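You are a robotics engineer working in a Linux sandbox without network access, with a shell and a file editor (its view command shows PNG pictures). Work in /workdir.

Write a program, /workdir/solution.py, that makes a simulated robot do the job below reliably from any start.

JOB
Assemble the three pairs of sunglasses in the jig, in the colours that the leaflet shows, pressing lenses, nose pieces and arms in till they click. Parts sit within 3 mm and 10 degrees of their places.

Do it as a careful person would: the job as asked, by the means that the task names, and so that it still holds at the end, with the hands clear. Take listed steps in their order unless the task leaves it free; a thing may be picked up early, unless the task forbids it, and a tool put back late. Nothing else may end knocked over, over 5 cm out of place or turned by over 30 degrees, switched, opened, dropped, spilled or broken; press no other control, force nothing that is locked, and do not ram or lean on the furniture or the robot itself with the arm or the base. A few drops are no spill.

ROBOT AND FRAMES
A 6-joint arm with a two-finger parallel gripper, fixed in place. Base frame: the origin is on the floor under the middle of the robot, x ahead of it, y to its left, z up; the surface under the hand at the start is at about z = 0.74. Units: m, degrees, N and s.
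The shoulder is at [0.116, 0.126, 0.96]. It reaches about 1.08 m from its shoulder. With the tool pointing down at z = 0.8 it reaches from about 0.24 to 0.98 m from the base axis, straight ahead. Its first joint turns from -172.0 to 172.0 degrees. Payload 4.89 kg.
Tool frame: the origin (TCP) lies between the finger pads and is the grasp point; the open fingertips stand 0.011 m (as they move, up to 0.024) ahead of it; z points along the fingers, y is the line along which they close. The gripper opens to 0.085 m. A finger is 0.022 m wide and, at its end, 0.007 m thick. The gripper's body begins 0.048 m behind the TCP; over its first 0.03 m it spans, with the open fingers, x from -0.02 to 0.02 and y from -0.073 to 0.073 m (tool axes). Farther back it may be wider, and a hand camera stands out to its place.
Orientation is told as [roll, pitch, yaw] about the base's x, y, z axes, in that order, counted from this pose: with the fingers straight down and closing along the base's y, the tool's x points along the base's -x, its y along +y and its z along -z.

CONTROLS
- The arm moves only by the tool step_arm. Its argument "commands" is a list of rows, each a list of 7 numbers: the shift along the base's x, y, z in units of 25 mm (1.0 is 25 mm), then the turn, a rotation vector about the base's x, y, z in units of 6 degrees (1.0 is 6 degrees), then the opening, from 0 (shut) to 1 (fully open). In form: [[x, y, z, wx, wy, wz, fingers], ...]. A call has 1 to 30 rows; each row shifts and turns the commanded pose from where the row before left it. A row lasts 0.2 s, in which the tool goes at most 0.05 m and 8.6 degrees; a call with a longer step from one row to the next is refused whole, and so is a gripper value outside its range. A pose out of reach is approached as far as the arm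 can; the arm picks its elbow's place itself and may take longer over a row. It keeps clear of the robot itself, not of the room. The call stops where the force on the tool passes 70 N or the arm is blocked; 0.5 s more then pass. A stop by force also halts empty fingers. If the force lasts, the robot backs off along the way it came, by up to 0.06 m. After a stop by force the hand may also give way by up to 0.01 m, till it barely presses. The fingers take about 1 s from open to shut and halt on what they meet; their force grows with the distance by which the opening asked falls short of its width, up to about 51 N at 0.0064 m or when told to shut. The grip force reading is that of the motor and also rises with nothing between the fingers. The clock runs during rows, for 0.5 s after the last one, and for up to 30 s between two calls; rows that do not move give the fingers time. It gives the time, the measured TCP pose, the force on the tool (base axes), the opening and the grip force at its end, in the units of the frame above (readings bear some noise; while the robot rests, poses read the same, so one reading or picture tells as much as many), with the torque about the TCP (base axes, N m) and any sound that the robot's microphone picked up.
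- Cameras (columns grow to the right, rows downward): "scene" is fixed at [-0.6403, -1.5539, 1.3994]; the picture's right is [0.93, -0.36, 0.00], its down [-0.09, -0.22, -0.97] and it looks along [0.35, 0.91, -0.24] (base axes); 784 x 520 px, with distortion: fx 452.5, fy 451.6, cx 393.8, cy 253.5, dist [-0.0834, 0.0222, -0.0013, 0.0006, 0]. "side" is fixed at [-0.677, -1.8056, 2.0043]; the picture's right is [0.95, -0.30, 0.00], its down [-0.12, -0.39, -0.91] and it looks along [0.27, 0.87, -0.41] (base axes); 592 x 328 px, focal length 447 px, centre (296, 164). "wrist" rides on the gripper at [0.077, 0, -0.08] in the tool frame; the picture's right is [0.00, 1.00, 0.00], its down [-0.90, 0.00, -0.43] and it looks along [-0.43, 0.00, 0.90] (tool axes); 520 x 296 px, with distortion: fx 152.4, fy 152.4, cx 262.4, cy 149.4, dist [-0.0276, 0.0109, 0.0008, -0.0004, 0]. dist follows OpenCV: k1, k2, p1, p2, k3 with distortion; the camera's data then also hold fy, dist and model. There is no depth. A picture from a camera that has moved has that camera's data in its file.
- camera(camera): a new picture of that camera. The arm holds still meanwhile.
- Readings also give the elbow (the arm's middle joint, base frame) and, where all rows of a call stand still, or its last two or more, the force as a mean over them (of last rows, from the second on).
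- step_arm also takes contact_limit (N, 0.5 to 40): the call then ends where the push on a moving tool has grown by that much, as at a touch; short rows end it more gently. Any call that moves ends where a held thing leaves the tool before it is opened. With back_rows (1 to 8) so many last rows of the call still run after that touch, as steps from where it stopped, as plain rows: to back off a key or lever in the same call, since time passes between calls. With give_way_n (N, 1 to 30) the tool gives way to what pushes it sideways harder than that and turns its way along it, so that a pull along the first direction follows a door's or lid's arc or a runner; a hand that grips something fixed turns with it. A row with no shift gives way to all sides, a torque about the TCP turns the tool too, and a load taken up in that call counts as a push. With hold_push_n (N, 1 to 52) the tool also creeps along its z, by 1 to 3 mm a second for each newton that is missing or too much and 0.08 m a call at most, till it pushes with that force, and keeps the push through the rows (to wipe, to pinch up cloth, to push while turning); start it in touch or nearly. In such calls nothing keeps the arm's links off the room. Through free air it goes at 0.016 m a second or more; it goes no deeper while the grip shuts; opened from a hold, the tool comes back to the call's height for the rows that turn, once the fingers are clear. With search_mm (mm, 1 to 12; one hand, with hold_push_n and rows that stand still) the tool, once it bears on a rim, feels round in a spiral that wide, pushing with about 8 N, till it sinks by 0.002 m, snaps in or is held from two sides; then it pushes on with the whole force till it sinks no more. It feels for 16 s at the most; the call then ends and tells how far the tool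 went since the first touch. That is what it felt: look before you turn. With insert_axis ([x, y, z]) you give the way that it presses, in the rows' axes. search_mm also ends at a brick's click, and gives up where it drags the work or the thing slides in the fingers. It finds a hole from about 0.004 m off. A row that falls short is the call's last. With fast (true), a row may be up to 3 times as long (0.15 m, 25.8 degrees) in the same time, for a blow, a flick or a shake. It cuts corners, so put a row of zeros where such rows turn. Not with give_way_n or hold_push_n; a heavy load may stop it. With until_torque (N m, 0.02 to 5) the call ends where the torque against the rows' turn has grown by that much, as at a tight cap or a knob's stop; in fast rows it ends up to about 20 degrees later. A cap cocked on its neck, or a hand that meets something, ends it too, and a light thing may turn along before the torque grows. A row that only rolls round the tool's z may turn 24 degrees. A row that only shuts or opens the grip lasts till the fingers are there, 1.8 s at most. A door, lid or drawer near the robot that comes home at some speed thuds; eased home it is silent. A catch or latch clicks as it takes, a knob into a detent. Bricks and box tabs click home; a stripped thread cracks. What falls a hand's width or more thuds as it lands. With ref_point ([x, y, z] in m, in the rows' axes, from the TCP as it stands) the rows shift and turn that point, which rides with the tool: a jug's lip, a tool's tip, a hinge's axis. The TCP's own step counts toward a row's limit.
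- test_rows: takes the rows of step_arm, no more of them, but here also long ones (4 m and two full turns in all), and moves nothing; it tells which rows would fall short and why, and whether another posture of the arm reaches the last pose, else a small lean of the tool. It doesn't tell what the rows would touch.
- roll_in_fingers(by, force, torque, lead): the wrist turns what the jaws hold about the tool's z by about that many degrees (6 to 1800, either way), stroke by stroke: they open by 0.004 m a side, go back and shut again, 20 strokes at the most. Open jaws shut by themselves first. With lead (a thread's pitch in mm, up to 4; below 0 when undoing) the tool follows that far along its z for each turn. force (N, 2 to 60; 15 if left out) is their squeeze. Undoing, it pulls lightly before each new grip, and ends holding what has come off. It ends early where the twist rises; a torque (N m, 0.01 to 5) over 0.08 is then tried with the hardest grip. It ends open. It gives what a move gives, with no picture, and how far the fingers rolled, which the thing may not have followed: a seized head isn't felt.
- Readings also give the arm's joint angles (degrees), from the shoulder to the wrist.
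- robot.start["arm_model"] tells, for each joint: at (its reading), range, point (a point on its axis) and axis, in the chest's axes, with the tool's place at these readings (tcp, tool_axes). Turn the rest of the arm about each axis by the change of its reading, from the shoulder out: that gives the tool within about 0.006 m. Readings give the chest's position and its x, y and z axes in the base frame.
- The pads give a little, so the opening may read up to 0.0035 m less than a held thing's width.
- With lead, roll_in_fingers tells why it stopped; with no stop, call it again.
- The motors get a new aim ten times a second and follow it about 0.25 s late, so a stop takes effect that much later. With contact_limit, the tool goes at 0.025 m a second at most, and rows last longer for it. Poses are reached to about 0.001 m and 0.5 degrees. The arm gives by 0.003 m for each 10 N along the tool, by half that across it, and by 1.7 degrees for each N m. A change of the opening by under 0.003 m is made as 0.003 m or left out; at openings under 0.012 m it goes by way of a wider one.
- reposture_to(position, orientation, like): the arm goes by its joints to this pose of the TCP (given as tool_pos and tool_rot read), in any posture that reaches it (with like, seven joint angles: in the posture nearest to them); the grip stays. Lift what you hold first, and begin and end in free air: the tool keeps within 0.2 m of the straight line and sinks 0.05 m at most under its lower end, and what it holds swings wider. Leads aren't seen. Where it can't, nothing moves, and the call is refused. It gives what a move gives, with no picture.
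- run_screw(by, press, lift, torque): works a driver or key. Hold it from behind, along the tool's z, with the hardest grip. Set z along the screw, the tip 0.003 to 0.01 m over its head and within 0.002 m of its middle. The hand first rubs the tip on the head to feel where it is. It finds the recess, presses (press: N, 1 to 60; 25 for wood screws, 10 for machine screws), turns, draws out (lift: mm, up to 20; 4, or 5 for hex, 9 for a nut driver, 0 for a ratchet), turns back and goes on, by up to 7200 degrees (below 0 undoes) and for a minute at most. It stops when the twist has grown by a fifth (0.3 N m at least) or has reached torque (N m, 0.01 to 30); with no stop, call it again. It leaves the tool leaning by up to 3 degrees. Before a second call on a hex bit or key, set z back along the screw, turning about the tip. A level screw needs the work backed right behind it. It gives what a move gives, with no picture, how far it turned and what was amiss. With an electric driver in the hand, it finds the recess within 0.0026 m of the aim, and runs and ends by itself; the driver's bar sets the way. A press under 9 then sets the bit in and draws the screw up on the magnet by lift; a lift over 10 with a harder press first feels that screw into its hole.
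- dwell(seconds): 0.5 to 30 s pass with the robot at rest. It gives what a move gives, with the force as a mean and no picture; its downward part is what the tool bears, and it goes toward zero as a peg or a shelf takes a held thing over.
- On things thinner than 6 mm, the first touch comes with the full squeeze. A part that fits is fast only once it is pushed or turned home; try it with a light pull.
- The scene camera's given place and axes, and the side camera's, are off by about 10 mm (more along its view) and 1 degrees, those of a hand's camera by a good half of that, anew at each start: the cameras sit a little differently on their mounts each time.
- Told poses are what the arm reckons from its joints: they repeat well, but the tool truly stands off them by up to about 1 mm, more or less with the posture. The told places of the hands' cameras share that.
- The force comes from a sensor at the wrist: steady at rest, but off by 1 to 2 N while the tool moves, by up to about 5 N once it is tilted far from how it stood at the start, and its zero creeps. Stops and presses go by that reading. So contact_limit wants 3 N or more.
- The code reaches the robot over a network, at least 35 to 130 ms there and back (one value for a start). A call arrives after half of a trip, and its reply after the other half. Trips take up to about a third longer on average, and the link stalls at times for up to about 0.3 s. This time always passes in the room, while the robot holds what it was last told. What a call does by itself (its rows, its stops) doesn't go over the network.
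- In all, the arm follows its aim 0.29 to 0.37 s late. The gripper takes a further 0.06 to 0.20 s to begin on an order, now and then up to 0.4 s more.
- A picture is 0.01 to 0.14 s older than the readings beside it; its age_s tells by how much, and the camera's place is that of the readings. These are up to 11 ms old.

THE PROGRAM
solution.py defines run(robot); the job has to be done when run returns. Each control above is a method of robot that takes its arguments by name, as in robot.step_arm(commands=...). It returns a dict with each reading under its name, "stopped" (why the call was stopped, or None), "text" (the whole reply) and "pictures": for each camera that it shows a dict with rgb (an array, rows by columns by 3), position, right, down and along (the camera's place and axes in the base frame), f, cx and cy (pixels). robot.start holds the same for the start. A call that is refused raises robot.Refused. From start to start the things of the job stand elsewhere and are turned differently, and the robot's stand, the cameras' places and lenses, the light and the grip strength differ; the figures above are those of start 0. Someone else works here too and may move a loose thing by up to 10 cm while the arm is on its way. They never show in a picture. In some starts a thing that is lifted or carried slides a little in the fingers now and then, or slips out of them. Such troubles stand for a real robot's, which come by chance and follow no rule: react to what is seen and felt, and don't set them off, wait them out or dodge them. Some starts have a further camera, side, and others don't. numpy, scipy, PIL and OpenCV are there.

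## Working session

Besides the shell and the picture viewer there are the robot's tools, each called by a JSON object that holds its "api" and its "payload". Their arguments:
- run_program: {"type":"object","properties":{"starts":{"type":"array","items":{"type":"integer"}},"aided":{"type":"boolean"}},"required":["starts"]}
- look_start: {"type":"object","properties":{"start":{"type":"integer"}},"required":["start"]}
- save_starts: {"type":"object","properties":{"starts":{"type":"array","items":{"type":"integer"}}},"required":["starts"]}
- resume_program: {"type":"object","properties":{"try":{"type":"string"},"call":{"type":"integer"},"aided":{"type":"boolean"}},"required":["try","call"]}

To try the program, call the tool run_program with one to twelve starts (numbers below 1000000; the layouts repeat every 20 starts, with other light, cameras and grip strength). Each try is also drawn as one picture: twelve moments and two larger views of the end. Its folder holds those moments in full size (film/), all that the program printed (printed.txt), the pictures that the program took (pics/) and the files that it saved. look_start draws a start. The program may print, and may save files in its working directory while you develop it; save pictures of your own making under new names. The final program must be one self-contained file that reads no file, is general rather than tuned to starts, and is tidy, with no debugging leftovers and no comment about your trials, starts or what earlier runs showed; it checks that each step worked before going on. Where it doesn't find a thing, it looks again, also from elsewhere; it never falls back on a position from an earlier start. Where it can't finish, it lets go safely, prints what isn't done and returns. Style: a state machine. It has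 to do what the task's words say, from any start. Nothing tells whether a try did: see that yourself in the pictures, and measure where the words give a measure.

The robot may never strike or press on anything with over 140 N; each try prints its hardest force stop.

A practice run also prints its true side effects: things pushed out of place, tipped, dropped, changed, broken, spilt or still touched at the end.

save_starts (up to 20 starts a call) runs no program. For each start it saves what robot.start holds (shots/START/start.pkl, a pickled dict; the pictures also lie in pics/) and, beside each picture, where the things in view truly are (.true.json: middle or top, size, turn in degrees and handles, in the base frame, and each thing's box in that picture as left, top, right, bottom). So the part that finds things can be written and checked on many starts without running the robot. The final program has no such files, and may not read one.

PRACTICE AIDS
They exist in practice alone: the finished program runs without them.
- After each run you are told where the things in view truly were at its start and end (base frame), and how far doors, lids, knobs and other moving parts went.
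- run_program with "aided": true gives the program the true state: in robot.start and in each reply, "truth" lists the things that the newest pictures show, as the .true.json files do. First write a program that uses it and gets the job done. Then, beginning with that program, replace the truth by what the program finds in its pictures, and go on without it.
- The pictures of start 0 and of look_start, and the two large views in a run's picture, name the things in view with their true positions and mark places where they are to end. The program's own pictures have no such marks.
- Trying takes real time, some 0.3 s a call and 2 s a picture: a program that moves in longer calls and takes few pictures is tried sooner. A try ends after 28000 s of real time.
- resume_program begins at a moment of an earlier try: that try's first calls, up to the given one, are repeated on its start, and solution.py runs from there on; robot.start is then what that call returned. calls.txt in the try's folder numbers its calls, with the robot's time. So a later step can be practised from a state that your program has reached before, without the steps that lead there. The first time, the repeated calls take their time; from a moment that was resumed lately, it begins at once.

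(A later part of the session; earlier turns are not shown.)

{"api": "run_program", "payload": {"starts": [9], "aided": true}}

```text
start 9: the program ran to its end; ended at 2925 s after 4901 calls; force stops 6, the hardest at 129 N; side effects: none; picture: runs/014_start9/film.png
truly, at the start (base frame, m): black frame middle [0.583, -0.102, 0.747], turned -106.0 degrees; red frame middle [0.757, 0.083, 0.747], turned -71.0 degrees; white frame middle [0.704, 0.304, 0.747], turned -169.0 degrees; green lens middle [0.666, -0.314, 0.763], turned -100.0 degrees; green lens middle [0.75, -0.388, 0.763], turned -90.0 degrees; brown lens middle [0.671, -0.392, 0.763], turned -84.0 degrees; brown lens middle [0.835, -0.323, 0.763], turned -90.0 degrees; blue lens middle [0.75, -0.323, 0.763], turned -90.0 degrees; blue lens middle [0.835, -0.388, 0.763], turned -90.0 degrees; black arm middle [0.81, -0.511, 0.814], turned 0.0 degrees; black arm middle [0.69, -0.511, 0.814], turned 0.0 degrees; red arm middle [0.65, -0.511, 0.814], turned 0.0 degrees; red arm middle [0.77, -0.511, 0.814], turned 0.0 degrees; white arm middle [0.73, -0.511, 0.814], turned 0.0 degrees; white arm middle [0.85, -0.511, 0.814], turned 0.0 degrees
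truly, at the end (base frame, m): black frame middle [0.84, -0.119, 0.757], turned -91.0 degrees; red frame middle [0.753, -0.119, 0.759], turned -94.0 degrees; white frame middle [0.704, 0.304, 0.747], turned -169.0 degrees; green lens middle [0.841, -0.085, 0.754], turned -93.0 degrees; green lens middle [0.84, -0.153, 0.755], turned -93.0 degrees; brown lens middle [0.664, -0.323, 0.763], turned -87.0 degrees; brown lens middle [0.756, -0.085, 0.755], turned -96.0 degrees; blue lens middle [0.75, -0.323, 0.763], turned -90.0 degrees; blue lens middle [0.835, -0.388, 0.763], turned -90.0 degrees; nose piece middle [0.756, -0.119, 0.762], turned -93.0 degrees; nose piece middle [0.621, 0.155, 0.745], turned 158.0 degrees; nose piece middle [0.79, 0.242, 0.745], turned -77.0 degrees; black arm middle [0.77, 0.002, 0.743], turned -108.0 degrees; black arm middle [0.799, -0.081, 0.759], turned 78.0 degrees; red arm middle [0.709, -0.022, 0.746], turned 124.0 degrees; red arm middle [0.704, -0.064, 0.76], turned 97.0 degrees
ir 1: there is no room to grip it
176s plan white frame of pair 1: there is no room to grip it
181s plan white frame of pair 1: there is no room to grip it
186s plan white frame of pair 1: there is no room to grip it
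318s press green lens of pair 3: it didn't click
328s plan green lens of pair 3: there is no room to grip it
337s plan green lens of pair 3: there is no room to grip it
356s pick green lens of pair 3: the fingers missed it
363s plan green lens of pair 3: there is no room to grip it
382s pick green lens of pair 3: the fingers missed it
615s pick brown lens of pair 2: the fingers missed it
733s plan nose piece of pair 3: there is no room to grip it
742s plan nose piece of pair 3: there is no room to grip it
750s plan nose piece of pair 3: there is no room to grip it
758s plan nose piece of pair 3: there is no room to grip it
766s plan nose piece of pair 3: there is no room to grip it
775s plan nose piece of pair 3: there is no room to grip it
886s press black arm of pair 3: it didn't click
895s plan black arm of pair 3: there is no room to grip it
904s plan black arm of pair 3: there is no room to grip it
912s plan black arm of pair 3: there is no room to grip it
1059s press black arm of pair 3: it didn't click
1305s find black arm of pair 3: it is not to be found
1522s find black arm of pair 3: it is not to be found
1741s find black arm of pair 3: it is not to be found
1811s press red arm of pair 2: it didn't click
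1972s set_in red arm of pair 2: it doesn't go into its seat
2010s press red arm of pair 2: it didn't click
2265s find red arm of pair 2: it is not to be found
2368s find red arm of pair 2: a move was stopped: stopped in row 3: the force on the tool passed its
2480s find red arm of pair 2: a move was stopped: stopped in row 5: the force on the tool passed its
2591s find red arm of pair 2: a move was stopped: stopped in row 5: the force on the tool passed its
2700s find red arm of pair 2: a move was stopped: stopped in row 3: the force on the tool passed its
2810s find red arm of pair 2: a move was stopped: stopped in row 5: the force on the tool passed its
2916s find red arm of pair 2: a move was stopped: stopped in row 5: the force on the tool passed its
Not done: white frame of pair 1, green lens of pair 3, brown lens of pair 2, blue lens of pair 1, blue lens of pair 1, nose piece of pair 3, nose piece of pair 1, black arm of pair 3, black arm of pair 3, red arm of pair 2, red arm of pair 2, white arm of pair 1, white arm of pair 1
```

```bash
cd /workdir && ls runs/014_start9 && wc -l runs/014_start9/log.txt && wc -l src/*.py && cat src/00_head.py src/10_shapes.py
```

```text
bench.pk
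calls.txt
film
film.png
log.txt
pics
printed.txt
shots.pk
solution.py
967 runs/014_start9/log.txt
   96 src/00_head.py
  132 src/10_shapes.py
  241 src/20_vision.py
   60 src/25_fixtures.py
   10 src/27_leaflet.py
  108 src/30_hand.py
  138 src/40_kinds.py
  109 src/50_bench.py
  358 src/60_machine.py
 1252 total
"""Assembles three pairs of sunglasses in a jig, in the colours that the leaflet shows.

Lengths are in millimetres, angles in degrees and forces in newtons. A pose is a 4 x 4 matrix
in the robot's base frame. Everything is found with the wrist camera, by fitting the outlines
of simple solids to the edges in its pictures. The state machine is the class Assembly.
"""
import itertools
import re
from dataclasses import dataclass, field

import cv2
import numpy as np
from scipy import ndimage
from scipy.spatial.transform import Rotation


class Setback(Exception):
    """A step did not work out; the state machine decides how to go on."""


# ---------------------------------------------------------------- poses

def shift(x=0.0, y=0.0, z=0.0):
    pose = np.eye(4)
    pose[:3, 3] = x, y, z
    return pose


def turn(x=0.0, y=0.0, z=0.0):
    """The turn by a rotation vector."""
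    pose = np.eye(4)
    pose[:3, :3] = cv2.Rodrigues(np.radians([x, y, z]))[0]
    return pose


def moved(pose, change):
    """The pose shifted and turned by six numbers, in its own axes."""
    return pose @ shift(*change[:3]) @ turn(*change[3:6])


def inverse(pose):
    return np.linalg.inv(pose)


def apply(pose, points):
    return np.asarray(points, float) @ pose[:3, :3].T + pose[:3, 3]


def place_of(pose):
    return pose[:3, 3].copy()


def placed(pose, place):
    """The same orientation at another place."""
    return shift(*(place - pose[:3, 3])) @ pose


def at_height(pose, z):
    return shift(z=z - pose[2, 3]) @ pose


def yaw_of(pose):
    return np.degrees(np.arctan2(-pose[0, 1], pose[1, 1]))


def tilt_of(pose):
    return np.degrees(np.arccos(min(1.0, abs(pose[2, 2]))))


def levelled(pose):
    return shift(*pose[:3, 3]) @ turn(z=yaw_of(pose))


def turn_between(start, end):
    """The rotation vector, in base axes, that leads from one orientation to the other."""
    return Rotation.from_matrix(end[:3, :3] @ start[:3, :3].T).as_rotvec(degrees=True)


def apart(one, other):
    """The level distance between two poses."""
    return np.linalg.norm(one[:2, 3] - other[:2, 3])


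def wrapped(angle, period=360.0):
    return (angle + period / 2) % period - period / 2


def unit(vectors):
    return vectors / (np.linalg.norm(vectors, axis=-1, keepdims=True) + 1e-9)


def downward(x, y, z, yaw=0.0, pitch=0.0):
    """A tool pose with the fingers down; a negative pitch swings them away from the camera."""
    return shift(x, y, z) @ turn(z=yaw) @ turn(y=180 + pitch)


# ---------------------------------------------------------------- shapes of the parts

def rectangle(x0, x1, y0, y1):
    return np.array([[x0, y0], [x1, y0], [x1, y1], [x0, y1]], float)


def oval(half_x, half_y, x=0.0, y=0.0, power=2.0):
    angle = np.linspace(0, 2 * np.pi, 72, endpoint=False)
    cos, sin = np.cos(angle), np.sin(angle)
    radius = (abs(cos / half_x) ** power + abs(sin / half_y) ** power) ** (-1 / power)
    return np.c_[x + radius * cos, y + radius * sin]


def along_outline(outline, spacing):
    """Evenly spaced points on a closed outline, and its direction at each."""
    sides = np.roll(outline, -1, axis=0) - outline
    ends = np.cumsum(np.linalg.norm(sides, axis=1))
    way = np.arange(spacing / 2, ends[-1], spacing)
    side = np.searchsorted(ends, way)
    direction = unit(sides)[side]
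    return outline[side] + sides[side] - direction * (ends[side] - way)[:, None], direction


class Solid:
    """A part made of upright prisms that stand on z = floor.

    Each layer is (outline, height). Later layers replace earlier ones, so height 0 cuts a hole.
    With crisp_top, the edges of the top face show even where they lie before the part itself.
    """

    RAY_STEPS = np.r_[np.arange(0.1, 2, 0.2), np.arange(2, 8, 0.6), np.arange(8, 40, 1.5)]

    def __init__(self, layers, spacing, floor=0.0, cell=0.1, crisp_top=False):
        corners = np.vstack([outline for outline, _ in layers])
        self.origin, self.cell, self.floor = corners.min(0) - 1, cell, floor
        self.radius = np.linalg.norm(corners, axis=1).max()
        self.face = floor + layers[0][1]
        columns, rows = ((corners.max(0) + 1 - self.origin) / cell).astype(int)
        self.heights = np.zeros((rows, columns), np.float32)
        for outline, height in layers:
            cells = np.round((outline - self.origin) / cell).astype(np.int32)
            cv2.fillPoly(self.heights, [cells], float(height))
        points, directions = [], []
        for outline, _ in layers:
            xy, direction = along_outline(outline, spacing)
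            across = direction[:, ::-1] * [3 * cell, -3 * cell]
            low, high = np.sort([self.height_at(xy + across), self.height_at(xy - across)], axis=0)
            for level in (low, high):
                points.append(np.c_[xy, floor + level][high > low])
                directions.append(np.c_[direction, 0 * level][high > low])
        self.points, self.directions = np.vstack(points), np.vstack(directions)
        self.crisp = crisp_top & (self.points[:, 2] > self.points[:, 2].max() - 0.1)
        self.plan = self.edges_from(np.array([0, 0, 1e5]))
        every = int(spacing / cell)
        inner = ndimage.minimum_filter(self.heights, int(1.6 / cell))[::every, ::every]
        self.body = np.c_[self.origin + np.argwhere(inner)[:, ::-1] * every * cell,
                          floor + inner[inner > 0] / 2]

    def height_at(self, xy):
        cells = np.round((xy - self.origin) / self.cell).astype(int)
        rows, columns = self.heights.shape
        return self.heights[cells[..., 1].clip(0, rows - 1), cells[..., 0].clip(0, columns - 1)]

    def contains(self, points):
        level = points[..., 2] - self.floor
        return (level > 0) & (level < self.height_at(points[..., :2]))

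    def blocks(self, starts, rays):
        """Whether each ray, leaving its start, runs through the solid."""
        return self.contains(starts[:, None] + rays[:, None] * self.RAY_STEPS[:, None]).any(1)

    def edges_from(self, eye):
        """The edge points, with their directions, that stand out as seen from the eye."""
        rays = unit(eye - self.points)
        across = unit(np.cross(rays, self.directions)) * 3 * self.cell
        one, other = (self.blocks(side, rays) | self.blocks(side, -rays)
                      for side in (self.points + across, self.points - across))
        shown = (one != other) | (self.crisp & (rays[:, 2] > 0.3))
        return self.points[shown], self.directions[shown]


SIDES = (-1, 1)
TABLE_ABOUT = 740.0
LENS_POWER = 3.0            # lenses and rims are superellipses
LENS_LONG, LENS_SHORT = 50.0, 38.0
LENS_EDGE, LENS_UNDER, LENS_OVER = 1.3, 1.3, 1.6    # edge thickness; faces from its middle
RIM_X, RIM_TOP, LEDGE_TOP = 34.0, 4.5, 1.8
PEG_Y, PEG_TOP, PEG_WIDTH = 10.0, 10.5, 4.0
SOCKET_X, SOCKET_Y, SOCKET_TOP, SOCKET_FLOOR = 67.0, 8.0, 12.9, 4.3
NOSE_WIDTH, NOSE_HIGH = 12.4, 9.0
ARM_THICK, ARM_LONG = 4.0, 136.5
PLATE_TOP, BOARD_TOP, POST_TOP, RACK_TOP, SLOT_FLOOR = 10.0, 8.0, 22.0, 40.0, 5.0

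# A frame lies on its front; x runs from lens to lens, y towards the brow.
FRAME = Solid([(rectangle(-9, 9, 5, 15), RIM_TOP), (oval(2, 2, 0, PEG_Y), PEG_TOP)]
              + [layer for side in SIDES for layer in (
                  (oval(29.5, 23.5, side * RIM_X, power=LENS_POWER), RIM_TOP),
                  (oval(25.5, 19.5, side * RIM_X, power=LENS_POWER), LEDGE_TOP),
                  (oval(22.6, 16.6, side * RIM_X, power=LENS_POWER), 0),
                  (rectangle(-5, 5, -7, 7) + [side * SOCKET_X, SOCKET_Y], SOCKET_TOP))], 2.0)
LENS = Solid([(oval(LENS_LONG / 2, LENS_SHORT / 2, power=LENS_POWER), LENS_EDGE)], 1.5,
             floor=-LENS_EDGE / 2)
# A nose piece's origin lies under its hole; its pads point along -y.
NOSE = Solid([(oval(5.7, 5.7), NOSE_HIGH), (oval(2.3, 2.3), 0)]
             + [(rectangle(side * 4.15, side * 6.2, -19, -4), NOSE_HIGH) for side in SIDES],
             0.8, crisp_top=True)
# An arm's origin is the end of its tenon; y runs along it and its hook bends towards x.
ARM = Solid([(np.array([[4, 0], [4, 8.5], [6, 8.5], [3.6, 100.6], [12.7, 122.8], [22.6, ARM_LONG],
                        [15.6, ARM_LONG], [3.5, 122.8], [-3.6, 100.6], [-6, 8.5], [-4, 8.5],
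                        [-4, 0]]), ARM_THICK)], 1.5, floor=-ARM_THICK / 2)
UPRIGHT = turn(z=-90) @ turn(x=90)      # stands an arm up, its hook towards -y

# The fixtures' origins lie on the table, under their middles; x runs along them.
PLATE = Solid([(rectangle(-124, 124, -89, 89), PLATE_TOP)], 4.0, cell=0.4)
NESTS = [shift(x, 0, PLATE_TOP) @ turn(z=-90) for x in (-85, 0, 85)]
LOCATORS = Solid([(outline + nest[:2, 3], height)
                  for nest in NESTS for side in SIDES
                  for chamfer, height in ((0, 1.7), (2, 3.8))
                  for outline in (rectangle(24.2 + chamfer, 29.4, side * 26, side * 42),
                                  rectangle(-24.2 - chamfer, -29.4, side * 26, side * 42),
                                  rectangle(0, 16, side * (72.4 + chamfer), side * 77.6))],
                 2.0, floor=PLATE_TOP)
BOARD = Solid([(rectangle(-114, 114, -69.5, 69.5), BOARD_TOP)], 4.0, cell=0.4)
POST = Solid([(oval(12, 12), POST_TOP)], 1.5, floor=-POST_TOP)
POSTS = [shift(x, y, POST_TOP) for y in (32.5, -32.5) for x in (-85, 0, 85)]
RACK = Solid([(rectangle(-115.3, 115.3, -16.1, 16.1), RACK_TOP)], 4.0, cell=0.4)
SLOTS = [shift(x, 0, SLOT_FLOOR) for x in range(-100, 101, 40)]

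# The leaflet's origin is its middle; x runs up the page and y to the reader's left.
LEAFLET = Solid([(rectangle(-147, 147, -210, 210), 0.5)], 6.0, floor=-0.5, cell=0.5, crisp_top=True)
STAND = Solid([(rectangle(-152, 150, -212, 212), 150)], 6.0, floor=-147, cell=0.5)
ON_STAND = shift(z=5.5) @ turn(y=-60) @ shift(x=147)
```

```bash
cd /workdir && cat src/20_vision.py src/25_fixtures.py src/27_leaflet.py
```

```text
# ---------------------------------------------------------------- pictures

def fingertip_reach(opening):
    """How far the fingertips stand ahead of the TCP."""
    return np.interp(opening, [0, 12, 20, 35, 38, 50, 60, 85],
                     [23.9, 24.2, 24.0, 23.0, 22.6, 20.8, 18.7, 10.8])


def hand_boxes(opening):
    """The gripper as boxes (x0, x1, y0, y1, z0, z1) in the tool frame."""
    inner, tip = opening / 2, fingertip_reach(opening)
    half = [(-11, 11, inner, inner + 7.3, tip - 38, tip),
            (-8, 8, inner + 7, inner + 13, tip - 38, tip - 5.5),
            (-14, 14, inner + 2, inner + 24, tip - 62, tip - 32),
            (-18, 18, inner + 2, inner + 34, -48, tip - 44),
            (-20, 20, 0, 73, -75, -46)]
    return [(x0, x1, side * y0, side * y1, z0, z1)
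            for x0, x1, y0, y1, z0, z1 in half for side in SIDES]


def box_corners(boxes):
    ends = np.array(list(itertools.product((0, 1), repeat=3)))
    return np.reshape(boxes, (-1, 3, 2))[:, range(3), ends]


class View:
    """A picture of the wrist camera and the pose from which it was taken."""

    def __init__(self, picture, tool, opening, correction):
        self.rgb = np.asarray(picture["rgb"], np.float32)
        self.focal = np.array([picture["f"], picture.get("fy", picture["f"])])
        self.centre = np.array([picture["cx"], picture["cy"]])
        self.distortion = np.array(picture.get("dist", np.zeros(5)), float)
        self.told = shift(*np.array(picture["position"]) * 1000)
        axes = np.array([picture["right"], picture["down"], picture["along"]]).T
        self.told[:3, :3] = Rotation.from_matrix(axes).as_matrix()
        self.tool, self.opening = tool, opening
        self.correct(correction)

    def correct(self, correction):
        """Sets the camera's true pose, and marks the pixels that the gripper leaves free."""
        self.pose = self.told @ correction
        self.free = np.zeros(self.rgb.shape[:2], np.uint8)
        self.free[3:-2, 2:-2] = 1
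        for corners in box_corners(hand_boxes(self.opening)):
            self.cover(apply(self.tool, corners))
        return self

    def cover(self, corners):
        """Leaves out the pixels behind a convex body."""
        hull = cv2.convexHull(np.round(self.project(corners)).astype(np.int32))
        cv2.fillConvexPoly(self.free, hull, 0)
        cv2.polylines(self.free, [hull], True, 0, 3)

    def project(self, points, camera=None):
        camera = self.pose if camera is None else camera
        local = (points - camera[:3, 3]) @ camera[:3, :3]
        depth = np.maximum(local[..., 2], 5.0)
        x, y = local[..., 0] / depth, local[..., 1] / depth
        k1, k2, p1, p2, k3 = self.distortion
        r2 = np.minimum(x * x + y * y, 5.0)
        gain = 1 + r2 * (k1 + r2 * (k2 + r2 * k3))
        bent = np.stack([x * gain + 2 * p1 * x * y + p2 * (r2 + 2 * x * x),
                         y * gain + 2 * p2 * x * y + p1 * (r2 + 2 * y * y)], -1)
        return self.centre + self.focal * bent

    def on_plane(self, pixels, plane):
        """Where the pixels' rays meet the x-y plane of a pose."""
        flat = cv2.undistortPoints(((pixels - self.centre) / self.focal)[:, None],
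                                   np.eye(3), self.distortion)[:, 0]
        rays, eye = np.c_[flat, np.ones(len(flat))] @ self.pose[:3, :3].T, self.pose[:3, 3]
        return eye + rays * ((plane[:3, 3] - eye) @ plane[:3, 2] / (rays @ plane[:3, 2]))[:, None]

    def colours(self, pixels, interpolation=cv2.INTER_LINEAR):
        grid = pixels.astype(np.float32).reshape(-1, pixels.shape[-2], 2)
        colours = cv2.remap(self.rgb, grid, None, interpolation, borderMode=cv2.BORDER_REPLICATE)
        return colours.reshape(*pixels.shape[:-1], 3)

    def shows(self, pixels):
        rows, columns = self.free.shape
        cells = np.round(pixels).astype(int)
        return self.free[cells[..., 1].clip(0, rows - 1), cells[..., 0].clip(0, columns - 1)] > 0


# ---------------------------------------------------------------- fitting solids to edges

class Trace:
    """The picture's edges that lie next to the outline of a solid at a supposed pose."""

    STEP = 0.25

    def __init__(self, view, edges, pose, reach):
        points, directions = edges
        pixels = view.project(apply(pose, points))
        ahead = view.project(apply(pose, points + 0.1 * directions))
        shown = view.shows(pixels)
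        self.view, self.points = view, points[shown]
        self.normals = unit(ahead - pixels)[shown][:, ::-1] * [1, -1]
        self.pixels, self.strength = pixels[shown], np.zeros(shown.sum())
        if shown.any():
            self.snap_to_edges(reach)

    def snap_to_edges(self, reach):
        offsets = np.arange(-reach - 1.5, reach + 1.51, self.STEP)
        across = self.pixels[:, None] + self.normals[:, None] * offsets[:, None]
        along = self.normals[:, None, ::-1] * [0.6, -0.6]
        profile = sum(self.view.colours(across + k * along, cv2.INTER_CUBIC) for k in (-1, 0, 1)) / 3
        slope = ndimage.gaussian_filter1d(profile, 0.5 / self.STEP, axis=1, order=1) / self.STEP
        slope = np.linalg.norm(slope, axis=2)
        peaks = (slope > np.roll(slope, 1, 1)) & (slope >= np.roll(slope, -1, 1))
        appeal = np.sqrt(slope) * peaks * (abs(offsets) <= reach) / (1 + (offsets / reach) ** 2)
        each, best = np.arange(len(slope)), appeal.argmax(1).clip(1, len(offsets) - 2)
        before, top, after = (slope[each, best + k] for k in (-1, 0, 1))
        fraction = (0.5 * (after - before) / np.maximum(2 * top - before - after, 1e-6)).clip(-1, 1)
        self.pixels = self.pixels + self.normals * (offsets[best] + fraction * self.STEP)[:, None]
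        self.strength = (appeal.max(1) > 0) * top ** 2 / (top ** 2 + 6.0 ** 2)

    def misses(self, pose, camera=None):
        """By how many pixels each point of the outline misses its edge."""
        pixels = self.view.project(apply(pose, self.points), camera)
        return ((pixels - self.pixels) * self.normals).sum(1)

    def support(self, pose):
        return self.strength / (1 + (self.misses(pose) / 0.7) ** 4)


def robust_solve(misses, strength, start, spread, scale):
    """Gauss-Newton with outliers weighted down; spread tells how far each number may be from 0."""
    values, free = start.copy(), np.flatnonzero(spread)
    prior = np.diag(1 / np.asarray(spread, float)[free] ** 2)
    first = misses(values)
    jacobian = np.array([misses(values + 0.02 * np.eye(len(values))[k]) - first
                         for k in free]).T / 0.02
    for _ in range(6):
        error = first + jacobian @ (values - start)[free]
        weighted = jacobian.T * strength / (1 + (error / scale) ** 2) ** 2
        values[free] -= np.linalg.solve(weighted @ jacobian + prior,
                                        weighted @ error + prior @ values[free])
    return values


@dataclass
class Sighting:
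    pose: np.ndarray
    quality: float          # the share of the outline that the pictures confirm


LEVEL = (20, 20, 0, 0, 0, 20)
AFLOAT = (20, 20, 20, 0, 0, 20)
LOOSE = (20, 20, 20, 30, 30, 20)


def fit(solid, guess, views, spread=LEVEL, reaches=(4, 3, 2, 1.5), axes=None):
    """Moves a solid from a guessed pose until its outline lies on the edges in the views.

    spread tells how far it may shift and turn in the given axes, by default those of the base.
    """
    axes = shift(*guess[:3, 3]) if axes is None else axes
    offset, change, pose, traced = inverse(axes) @ guess, np.zeros(6), guess, None
    for reach in reaches:
        if traced is None or abs(change - traced).max() > 2:
            edges = [solid.edges_from(apply(inverse(pose), view.pose[:3, 3])) for view in views]
            traced = change
        traces = [Trace(view, shown, pose, reach) for view, shown in zip(views, edges)]

        def misses(values):
            return np.concatenate([trace.misses(moved(axes, values) @ offset) for trace in traces])

        strength = np.concatenate([trace.strength for trace in traces])
        change = robust_solve(misses, strength, change, spread, 0.6 * reach)
        pose = moved(axes, change) @ offset
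    support = np.concatenate([trace.support(pose) for trace in traces])
    expected = sum(len(points) for points, _ in edges)
    return Sighting(pose, support.sum() / max(len(support), 0.35 * expected, 1))


def edge_map(view, grid):
    """The edges on a grid of points, as complex numbers whose angle is twice their direction."""
    pixels = view.project(grid)
    plan = cv2.GaussianBlur(view.colours(pixels), (0, 0), 0.7)
    down, right = np.gradient(plan, axis=(0, 1))
    edges = ((right + 1j * down) ** 2).sum(2)
    edges *= view.shows(pixels) / (abs(edges) + 7.0 ** 2)
    return cv2.GaussianBlur(np.dstack([edges.real, edges.imag]).astype(np.float32), (0, 0), 0.7)


def search(solid, view, around, span, cell, yaws):
    """Likely poses of a solid in the x-y plane of a pose, up to span (x, y) away from it."""
    margin = int(solid.radius / cell) + 2
    xs, ys = (cell * np.arange(-(half // cell) - margin, half // cell + margin + 1) for half in span)
    grid = np.stack(np.broadcast_arrays(xs, ys[:, None], solid.face), -1)
    edges = edge_map(view, apply(around, grid))
    best_score, best_yaw = -1.0, 0.0
    for yaw in yaws:
        cells = np.round(apply(turn(z=yaw), solid.plan[0]) / cell).astype(int) + margin
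        doubled = -(apply(turn(z=yaw), solid.plan[1]) @ [1, 1j, 0]) ** 2 / len(cells)
        pattern = np.zeros((2 * margin + 1, 2 * margin + 1, 2), np.float32)
        np.add.at(pattern, (cells[:, 1], cells[:, 0]), np.c_[doubled.real, doubled.imag])
        score = cv2.matchTemplate(edges, pattern, cv2.TM_CCORR)
        best_yaw = np.where(score > best_score, yaw, best_yaw)
        best_score = np.maximum(score, best_score)
    peaks = (best_score == ndimage.maximum_filter(best_score, 9)) & (best_score > 0.15)
    return [Sighting(around @ shift(xs[column + margin], ys[row + margin])
                     @ turn(z=best_yaw[row, column]), best_score[row, column])
            for row, column in np.argwhere(peaks)]


def leading(sightings, count):
    """The poses of the best sightings."""
    return [seen.pose for seen in sorted(sightings, key=lambda seen: -seen.quality)[:count]]


def best_fit(solid, guesses, views, spread=LEVEL, reaches=(4, 3, 2, 1.5)):
    fits = [fit(solid, guess, views, spread, reaches) for guess in guesses]
    return max(fits, key=lambda sighting: sighting.quality, default=Sighting(np.eye(4), 0.0))


# ---------------------------------------------------------------- colours

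# Red, green and blue as shares of those of the jig's grey plate.
PLASTICS = {"white": (1.05, 1.05, 0.95), "red": (0.7, 0.25, 0.23), "black": (0.24, 0.25, 0.22)}
TINTS = {"blue": (0.26, 0.53, 1.1), "brown": (0.6, 0.36, 0.17), "green": (0.27, 0.5, 0.28)}


def colour_at(points, views):
    """The colour that the views show at these points, leaving out glints."""
    samples = [np.ones(3)]
    for view in views:
        pixels = view.project(points)
        samples.append(view.colours(pixels)[view.shows(pixels)])
    return np.percentile(np.vstack(samples), 35, axis=0)


def colour_gap(colour, other):
    """How unlike two colours are; hue counts for more than brightness."""
    ratio = np.log((np.asarray(colour) + 0.03) / (np.asarray(other) + 0.03))
    return np.linalg.norm(ratio - 0.6 * ratio.mean())


def colour_name(colour, palette):
    return min(palette, key=lambda name: colour_gap(colour, palette[name]), default="")
# ---------------------------------------------------------------- the jig and the camera's mount

def sight_jig(view, table):
    ahead = shift(view.tool[0, 3] + 80, view.tool[1, 3], table)
    plates = [fit(PLATE, guess, [view], AFLOAT).pose
              for guess in leading(search(PLATE, view, ahead, (280, 280), 4.0, range(-90, 90, 3)), 4)]
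    return best_fit(LOCATORS, [plate @ turn(z=yaw) for plate in plates for yaw in (0, 180)],
                    [view], AFLOAT, (2, 1.5))


def sight_fixture(solid, views, jig):
    """The lens board or the rack; they stand in a row with the jig, to its right."""
    found = search(solid, views[-1], jig @ shift(y=-320), (70, 170), 3.0, range(-9, 10, 3))
    return best_fit(solid, leading(found, 4), views)


def sight_leaflet(views, jig):
    """The leaflet leans back on its stand, somewhere behind the jig."""
    found = [seen for x in range(120, 480, 14) for yaw in range(-32, 33, 4)
             for seen in search(LEAFLET, views[-1], jig @ shift(x) @ turn(z=yaw) @ ON_STAND,
                                (0, 240), 6.0, [0])]
    return best_fit(LEAFLET, leading(found, 5), views)


def left_edge(view, jig):
    """The y up to which the hand may go: where the table's colour ends, a wall may begin."""
    strips = [apply(jig, [[x, y, 0] for x in range(-150, 50, 5)]) for y in range(200, 900, 10)]
    colours = unit(np.array([colour_at(strip, [view]) for strip in strips]))
    alike = np.linalg.norm(colours - np.median(colours[:20], axis=0), axis=1) < 0.07
    return strips[np.flatnonzero(alike).max(initial=20)][:, 1].min() - 10


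def calibrate(views, jig):
    """Finds the camera's true place on the hand, and the jig's, whose height has been felt."""
    sightings = []
    for view in views:
        found = [seen for z in (-8, 0, 8)
                 for seen in search(LOCATORS, view, shift(z=z) @ jig, (30, 30), 2.0, [0])]
        sightings.append(best_fit(LOCATORS, leading(found, 2), [view], AFLOAT))
    shown = [(view, seen.pose) for view, seen in zip(views, sightings) if seen.quality > 0.4]
    if len(shown) < len(views) - 1:
        raise Setback("the jig doesn't show clearly")
    values = np.zeros(12)
    for scale in (50, 50, 1, 0.8):
        traces = [Trace(view, LOCATORS.edges_from(apply(inverse(pose), view.pose[:3, 3])), pose, 1.5)
                  for view, pose in shown]

        def misses(numbers):
            return np.concatenate([
                trace.misses(moved(jig, numbers[6:]), moved(trace.view.told, numbers[:6]))
                for trace in traces])

        values = robust_solve(misses, np.concatenate([trace.strength for trace in traces]),
                              values, (20, 20, 20, 3, 3, 3) + LEVEL, scale)
        correction, found = moved(np.eye(4), values[:6]), moved(jig, values[6:])
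        if scale <= 1:
            shown = [(view.correct(correction), found) for view in views]
    if fit(LOCATORS, found, views, LEVEL, (1.5,)).quality < 0.5:
        raise Setback("the pictures of the jig don't agree")
    return correction, found
# ---------------------------------------------------------------- reading the leaflet

# The last two drawings on the page: the finished job from above, and seen at a slant.
PLAN_SCALE = 0.417
PLAN = Solid([(PLAN_SCALE * rectangle(-124, 124, -89, 89), 0.2)], 2.0, floor=-0.2, crisp_top=True)
PLAN_ON_PAGE, SKETCH_ON_PAGE = shift(-83, -129), shift(-65, 35)


def read_colours(leaflet, plan_view, sketch_view):
    return [("white", "blue"), ("red", "brown"), ("black", "green")]
```

```bash
cd /workdir && cat src/30_hand.py src/40_kinds.py src/50_bench.py
```

```text
# ---------------------------------------------------------------- the hand

FULL_OPENING = 85.0
ROW_SHIFT, ROW_TURN, ROWS_PER_CALL = 25.0, 6.0, 30


class Hand:
    """Moves the gripper and keeps what it last felt and heard."""

    def __init__(self, robot):
        self.robot, self.clicked = robot, False
        self.mount, self.correction = None, np.eye(4)       # of the camera, once calibrated
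        self.read(robot.start)
        self.aim, self.asked = self.pose, min(self.opening, FULL_OPENING)
        model = robot.start["arm_model"]
        self.pivot = 1000 * np.array(model["point"][0])
        self.sidestep = (1000 * np.array(model["tcp"]) - self.pivot) @ model["axis"][1]

    def read(self, reply):
        roll, pitch, yaw = reply["tool_rot"]
        self.pose = (shift(*1000 * np.array(reply["tool_pos"]))
                     @ turn(z=yaw) @ turn(y=pitch) @ turn(x=roll) @ turn(y=180))
        self.force = np.array(reply["force"], float)
        self.opening, self.squeeze = 1000 * reply["opening"], reply["finger_force"]
        self.stopped = reply["stopped"]
        self.clicked |= bool(re.search("heard:.*(snap|click)", reply["text"]))

    def heading(self, pose):
        """The angle of the arm's first joint at a pose."""
        x, y = pose[:2, 3] - self.pivot[:2]
        return np.degrees(np.arctan2(y, x) - np.arcsin(min(1, self.sidestep / np.hypot(x, y))))

    def wrist_roll(self, pose):
        return wrapped(self.heading(pose) - yaw_of(pose))

    def path(self, start, goal, stride):
        """Poses along a straight line, turning the way round that the wrist can follow."""
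        yaws = [self.heading(pose) - self.wrist_roll(pose) for pose in (start, goal)]
        first, last = turn(z=-yaws[0]) @ start, turn(z=-yaws[1]) @ goal
        lean, swing, way = turn_between(first, last), yaws[1] - yaws[0], (goal - start)[:3, 3]
        count = int(max(np.linalg.norm(way) / stride, (np.linalg.norm(lean) + abs(swing)) / 8)) + 2
        return [placed(turn(z=yaws[0] + share * swing) @ turn(*share * lean) @ first,
                       place_of(start) + share * way) for share in np.linspace(0, 1, count)]

    def rows_along(self, poses):
        return [np.r_[(after - before)[:3, 3] / ROW_SHIFT, turn_between(before, after) / ROW_TURN,
                      self.asked / FULL_OPENING].tolist() for before, after in zip(poses, poses[1:])]

    def reaches(self, goal):
        """Whether the arm can take a pose, with a little to spare."""
        if abs(self.wrist_roll(goal)) > 160:
            return False
        further = shift(*6 * unit(goal[:2, 3])) @ goal
        rows = self.rows_along(self.path(self.aim, further, 40.0)[:-1:4] + [further])
        return "would fall short" not in self.robot.test_rows(commands=rows)["text"]

    def move(self, goal, stride=40.0, **options):
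        """Goes straight to a pose, and tells whether nothing stopped it."""
        rows, start = self.rows_along(self.path(self.aim, goal, stride)), self.aim
        for first in range(0, len(rows), ROWS_PER_CALL):
            self.read(self.robot.step_arm(commands=rows[first:first + ROWS_PER_CALL], **options))
            if self.stopped:
                way = unit((goal - start)[:3, 3])
                on_line = shift(*way * ((self.pose - start)[:3, 3] @ way)) @ start
                self.aim = on_line if "row's line" in self.stopped else self.pose
                return False
        self.aim = goal
        return True

    def glide(self, goal, stride=40.0):
        """A move through free air, after which the aim is known to lie close to the reading."""
        if not self.move(goal, stride):
            raise Setback(f"a move was stopped: {self.stopped}")
        place = place_of(self.pose) + (self.aim - self.pose)[:3, 3].clip(-0.8, 0.8)
        self.aim = placed(turn(*turn_between(self.pose, self.aim).clip(-0.4, 0.4)) @ self.pose, place)

    def lift(self, height):
        self.glide(shift(z=height) @ self.aim, 15.0)

    def feel(self, way, limit=3.5):
        """Moves gently by a vector, and tells whether it touched something."""
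        return not self.move(shift(*way) @ self.aim, max(1.0, np.linalg.norm(way) / 25),
                             contact_limit=limit)

    def push(self, force, depth):
        """Pushes straight down until it clicks, or the force or depth is reached; then eases off."""
        start, rest, self.clicked = self.pose, self.aim, False
        zero = self.force
        for _ in range(40):
            load, sunk = self.force - zero, start[2, 3] - self.pose[2, 3]
            if self.clicked or load[2] > force or sunk > depth:
                break
            relief = (0.6 * (start - self.pose)[:2, 3] + 0.15 * load[:2]).clip(-1, 1)
            if not self.move(shift(*relief, -min(2.0, force / 6)) @ self.aim):
                break
        self.move(at_height(rest, self.pose[2, 3]))
        return self.clicked

    def holds(self, width):
        return self.squeeze > 8 and -3.0 < self.opening - width < 2.5

    def grip(self, opening):
        self.asked = float(np.clip(opening, 0, FULL_OPENING))
        self.move(self.aim)

    def view(self):
        picture = self.robot.camera(camera="wrist")["pictures"]["wrist"]
        return View(picture, self.pose, self.opening, self.correction)
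# ---------------------------------------------------------------- the four kinds of part

@dataclass
class Grip:
    tool: np.ndarray        # the tool's pose in the part's axes
    width: float
    opening: float          # on the way in
    cost: float
    direct: bool = True     # otherwise the part has to be set down and gripped anew
    grounded: bool = False  # the fingertips go down onto what the part lies on


def pinch(point, yaw, pitch, width, along=0.0):
    """The tool pose whose fingertips end at a point, so far along their width."""
    return downward(*point, yaw, pitch) @ shift(-along, 0, -fingertip_reach(width))


def sine(angle):
    return np.sin(np.radians(abs(angle)))


class Kind:
    """How a kind of part is found, gripped and fitted."""

    palette = PLASTICS
    symmetries = (0,)
    spread = LEVEL
    looks = ((150, 0, 10),)     # distance, yaw and pitch of the close looks before gripping
    least_quality = 0.55
    squeeze = 20.0              # how far the fingers are told to close beyond its width
    lift = 28.0
    detent = 0.0                # how far over its seat it rests until it is pressed in

    def guesses(self, bench, view, spot, span):
        found = [seen for height in (0, PLATE_TOP) for seen in search(
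            self.solid, view, shift(*spot[:2], bench.table + height), (span, span), *self.raster)]
        return leading(found, 10)


class Frame(Kind):
    """Held by the peg on its bridge, and laid between the locators."""

    name, solid, raster = "frame", FRAME, (2.0, range(0, 360, 6))
    seats = [np.eye(4)]
    spread = (20, 20, 0.1, 0.1, 0.1, 20)
    in_hand = (3, 1, 0.1, 0.3, 0.3, 10)

    def guesses(self, bench, view, spot, span):
        return [guess @ turn(z=yaw) for guess in super().guesses(bench, view, spot, span)[:6]
                for yaw in (0, 180)]

    def grips(self, pose):
        for pitch, yaw in itertools.product((0, -12, -18, -24), range(0, 360, 15)):
            point = (0, PEG_Y, RIM_TOP + 1.0 + 5 * sine(pitch))
            yield Grip(pinch(point, yaw, pitch, PEG_WIDTH, 6 * bool(pitch)), PEG_WIDTH, 14, -pitch)


class Lens(Kind):
    """Held by its edges, let into its rim and pressed in with the shut fingers."""

    name, solid, raster = "lens", LENS, (1.5, range(0, 180, 10))
    seats = [shift(side * RIM_X, 0, LEDGE_TOP + LENS_UNDER) for side in SIDES]
    palette, symmetries, spread = TINTS, (0, 180), LOOSE
    looks = ((160, -90, -8), (165, -90, 20))
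    least_quality = 0.62
    in_hand = (3, 1, 0.15, 0.2, 1, 5)
    squeeze, detent = 4.0, 1.2

    # The planes in which it can rest on, against or beside a post, and how far it may be off.
    RESTS = ([(shift(z=LENS_UNDER), (15, 15))]
             + [(turn(z=way) @ shift(12) @ turn(y=tilt) @ shift(out, 0, LENS_UNDER), (10, 8))
                for way in range(0, 360, 30) for tilt, out in ((34, 3), (24, 16))])

    def guesses(self, bench, view, spot, span):
        guesses = []
        for post in bench.posts():
            if apart(post, shift(*spot)) < span + 20:
                guesses += leading([seen for rest, room in self.RESTS
                                    for seen in search(LENS, view, post @ rest, room, *self.raster)], 7)
        for height in (0, BOARD_TOP, PLATE_TOP + RIM_TOP):
            flat = shift(*spot[:2], bench.table + height + LENS_UNDER)
            guesses += leading(search(LENS, view, flat, (span, span), *self.raster), 1 + span // 20)
        return guesses

    def grips(self, pose):
        for yaw, pitch, along, (depth, shallow), gap in itertools.product(
                (0, 180, 90, -90), (0, 10, -10, 20, -20, 30, -30), (0, 4, -4, 7, -7),
                ((4.0, 0), (3.0, 1.5), (0.5, 12)), (7, 4.5)):
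            width = LENS_LONG if yaw % 180 else LENS_SHORT
            grounded = depth < LENS_UNDER
            direct = width == LENS_SHORT and pitch == 0
            if not (grounded and (pitch or tilt_of(pose) > 8)):
                yield Grip(pinch((0, 0, -depth), yaw, pitch, width, along), width, width + gap,
                           shallow + 6 * (not direct) + abs(pitch) / 20 + (along / 4.5) ** 2
                           + (7 - gap) / 2, direct, grounded)


class Nose(Kind):
    """Held across its pads and pressed onto the peg."""

    name, solid, raster = "nose piece", NOSE, (1.2, range(0, 360, 12))
    seats = [shift(0, PEG_Y, RIM_TOP)]
    palette = {}
    spread = (20, 20, 0.3, 0.3, 0.3, 20)
    looks = ((140, 0, -5), (150, 0, 20))
    in_hand = (3, 1, 0.15, 0.2, 0.5, 1)
    detent = 2.2

    def grips(self, pose):
        for pitch, yaw, gap, along in itertools.product((0, -12, -22), (90, -90), (11, 5), (0, 6, -6)):
            point = (0, -4, max(2.8, 1.0 + (11 - along) * sine(pitch)))
            yield Grip(pinch(point, yaw, pitch, NOSE_WIDTH, along), NOSE_WIDTH, NOSE_WIDTH + gap,
                       point[2] - pitch + (11 - gap) / 3 + abs(along) / 2)


class Arm(Kind):
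    """Drawn from the rack by its bend and pressed into its socket."""

    name, solid, raster = "arm", ARM, (1.5, range(0, 360, 4))
    seats = [shift(side * SOCKET_X, SOCKET_Y, SOCKET_FLOOR) @ UPRIGHT for side in SIDES]
    spread = (1, 1, 0, 2, 2, 2)
    looks = ((210, -70, 0), (210, -110, 0))
    least_quality = 0.45
    in_hand = (0, 0.5, 0, 1, 5, 0)
    lift, detent = 50.0, 2.5

    def guesses(self, bench, view, spot, span):
        return [bench.rack @ slot @ turn(z=yaw) @ turn(x=2) @ UPRIGHT
                for slot in SLOTS for yaw in (0, 180)
                if apart(bench.rack @ slot, shift(*spot)) < span + 20]

    def grips(self, pose):
        for yaw in (90, -90):
            tool = inverse(UPRIGHT) @ pinch((0, -2, 95), yaw, 0, ARM_THICK)
            yield Grip(tool, ARM_THICK, 17, 3.0 * (yaw < 0))


FRAMES, LENSES, NOSES, ARMS = KINDS = Frame(), Lens(), Nose(), Arm()
# ---------------------------------------------------------------- the bench

WRIST_BOXES = [(-46, 46, -46, 46, -290, -75), (20, 108, -38, 38, -135, -58)]    # wrist, camera


@dataclass(eq=False)
class Part:
    kind: Kind
    colour: str
    pose: np.ndarray
    quality: float
    fitted: bool = False

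    def middle(self):
        return apply(self.pose, self.kind.solid.body.mean(0))


class Bench:
    """What is known to be on the table, and how the hand gets about and looks at it."""

    def __init__(self, hand):
        self.hand, self.parts, self.table, self.left_edge = hand, [], TABLE_ABOUT, np.inf
        self.jig = self.board = self.rack = self.leaflet = self.grey = None

    def posts(self):
        return [self.board @ post for post in POSTS]

    def obstacles(self, but=None):
        return ([(PLATE, self.jig), (BOARD, self.board), (RACK, self.rack), (STAND, self.leaflet)]
                + [(POST, post) for post in self.posts()]
                + [(part.kind.solid, part.pose) for part in self.parts if part is not but])

    def clear(self, tool, opening, margin, but=None, load=()):
        """Whether the hand at this pose, with the boxes of its load, touches nothing."""
        boxes = np.sort(np.reshape(hand_boxes(opening) + WRIST_BOXES + list(load), (-1, 3, 2)))
        boxes = boxes + [-margin, margin]
        corners = apply(tool, box_corners(boxes).reshape(-1, 3))
        if corners[:, 2].min() < self.table or corners[:, 1].max() > self.left_edge:
            return False
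        for solid, pose in self.obstacles(but):
            if apart(pose, tool) < solid.radius + 220:
                edges = apply(inverse(tool) @ pose, solid.points)[:, None]
                if (solid.contains(apply(inverse(pose), corners)).any()
                        or ((edges > boxes[..., 0]) & (edges < boxes[..., 1])).all(2).any()):
                    return False
        return True

    def travel(self, goal, part=None, held=None):
        """Goes up, across and down to a pose, as low as is clear for the hand and its part."""
        hand, load = self.hand, []
        if part:
            points = apply(held, part.kind.solid.points)
            load = [np.c_[points.min(0), points.max(0)].ravel()]
        lowest = max(hand.aim[2, 3], goal[2, 3])
        for height in np.arange(lowest, lowest + 400, 12):
            way = hand.path(at_height(hand.aim, height), at_height(goal, height), 15.0)
            if all(self.clear(pose, opening, 6.0, part, load)
                   for pose in way for opening in {round(hand.opening), round(hand.asked)}):
                break
        else:
            raise Setback("there is no clear way")
        for pose in (way[0], way[-1]):
            if height > min(hand.aim[2, 3], goal[2, 3]) and abs(pose - hand.aim).max() > 0.02:
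                hand.glide(pose)
        hand.glide(goal)

    def view_of(self, spot, distance, yaw, pitch):
        """Takes a picture of a spot, from as near to the wished-for pose as there is room."""
        self.hand.asked = FULL_OPENING
        changes = sorted(itertools.product(range(0, 200, 20), (0, -40, 40, -90, 90), (0, -15, -30, -50)),
                         key=lambda change: change[0] + abs(change[1]) - 1.5 * change[2])
        for further, swing, nod in changes:
            tool = (downward(*spot, yaw + swing, pitch + nod)
                    @ shift(*-apply(self.hand.mount, [0, 0, distance + further])))
            if self.clear(tool, FULL_OPENING, 14.0) and self.hand.reaches(tool):
                self.travel(tool)
                return self.hand.view()
        raise Setback("there is no room to look")

    def look_for(self, kind, spot, span, looks):
        """Looks at a spot, and renews what is known of the loose parts of a kind around it."""
        views = [self.view_of(spot, *look) for look in looks]
        found = [fit(kind.solid, guess, views, kind.spread, (3, 2, 1.5, 1.5))
                 for guess in kind.guesses(self, views[-1], spot, span)]
        self.parts = [part for part in self.parts if part.fitted or part.kind is not kind
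                      or np.linalg.norm((part.middle() - spot)[:2]) > span]
        new = []
        for seen in sorted(found, key=lambda seen: -seen.quality):
            colour = colour_at(apply(seen.pose, kind.solid.body), views) / self.grey
            part = Part(kind, colour_name(colour, kind.palette), seen.pose, seen.quality)
            if seen.quality > kind.least_quality and self.has_room(part):
                self.parts.append(part)
                new.append(part)
        return new

    def has_room(self, part):
        """Whether a part can be where it seems to be: not inside anything else."""
        middle = part.middle()
        return not (any(np.linalg.norm(other.middle() - middle) < 18
                        for other in self.parts if other.kind is part.kind)
                    or any(solid.contains(apply(inverse(pose), middle + [0, 0, 2]))
                           for solid, pose in self.obstacles()[:4]))

    def stations(self, near):
        """Spots from which the whole table is seen, the nearest first."""
        spots = [apply(self.jig, [x, y, 0]) for x in (-160, 20, 200, 330) for y in range(-420, 700, 190)]
        spots = [spot for spot in spots if spot[1] < self.left_edge
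                 and not STAND.contains(apply(inverse(self.leaflet), spot + [-60, 0, 5]))]
        return sorted(spots, key=lambda spot: np.linalg.norm(spot - near))
```

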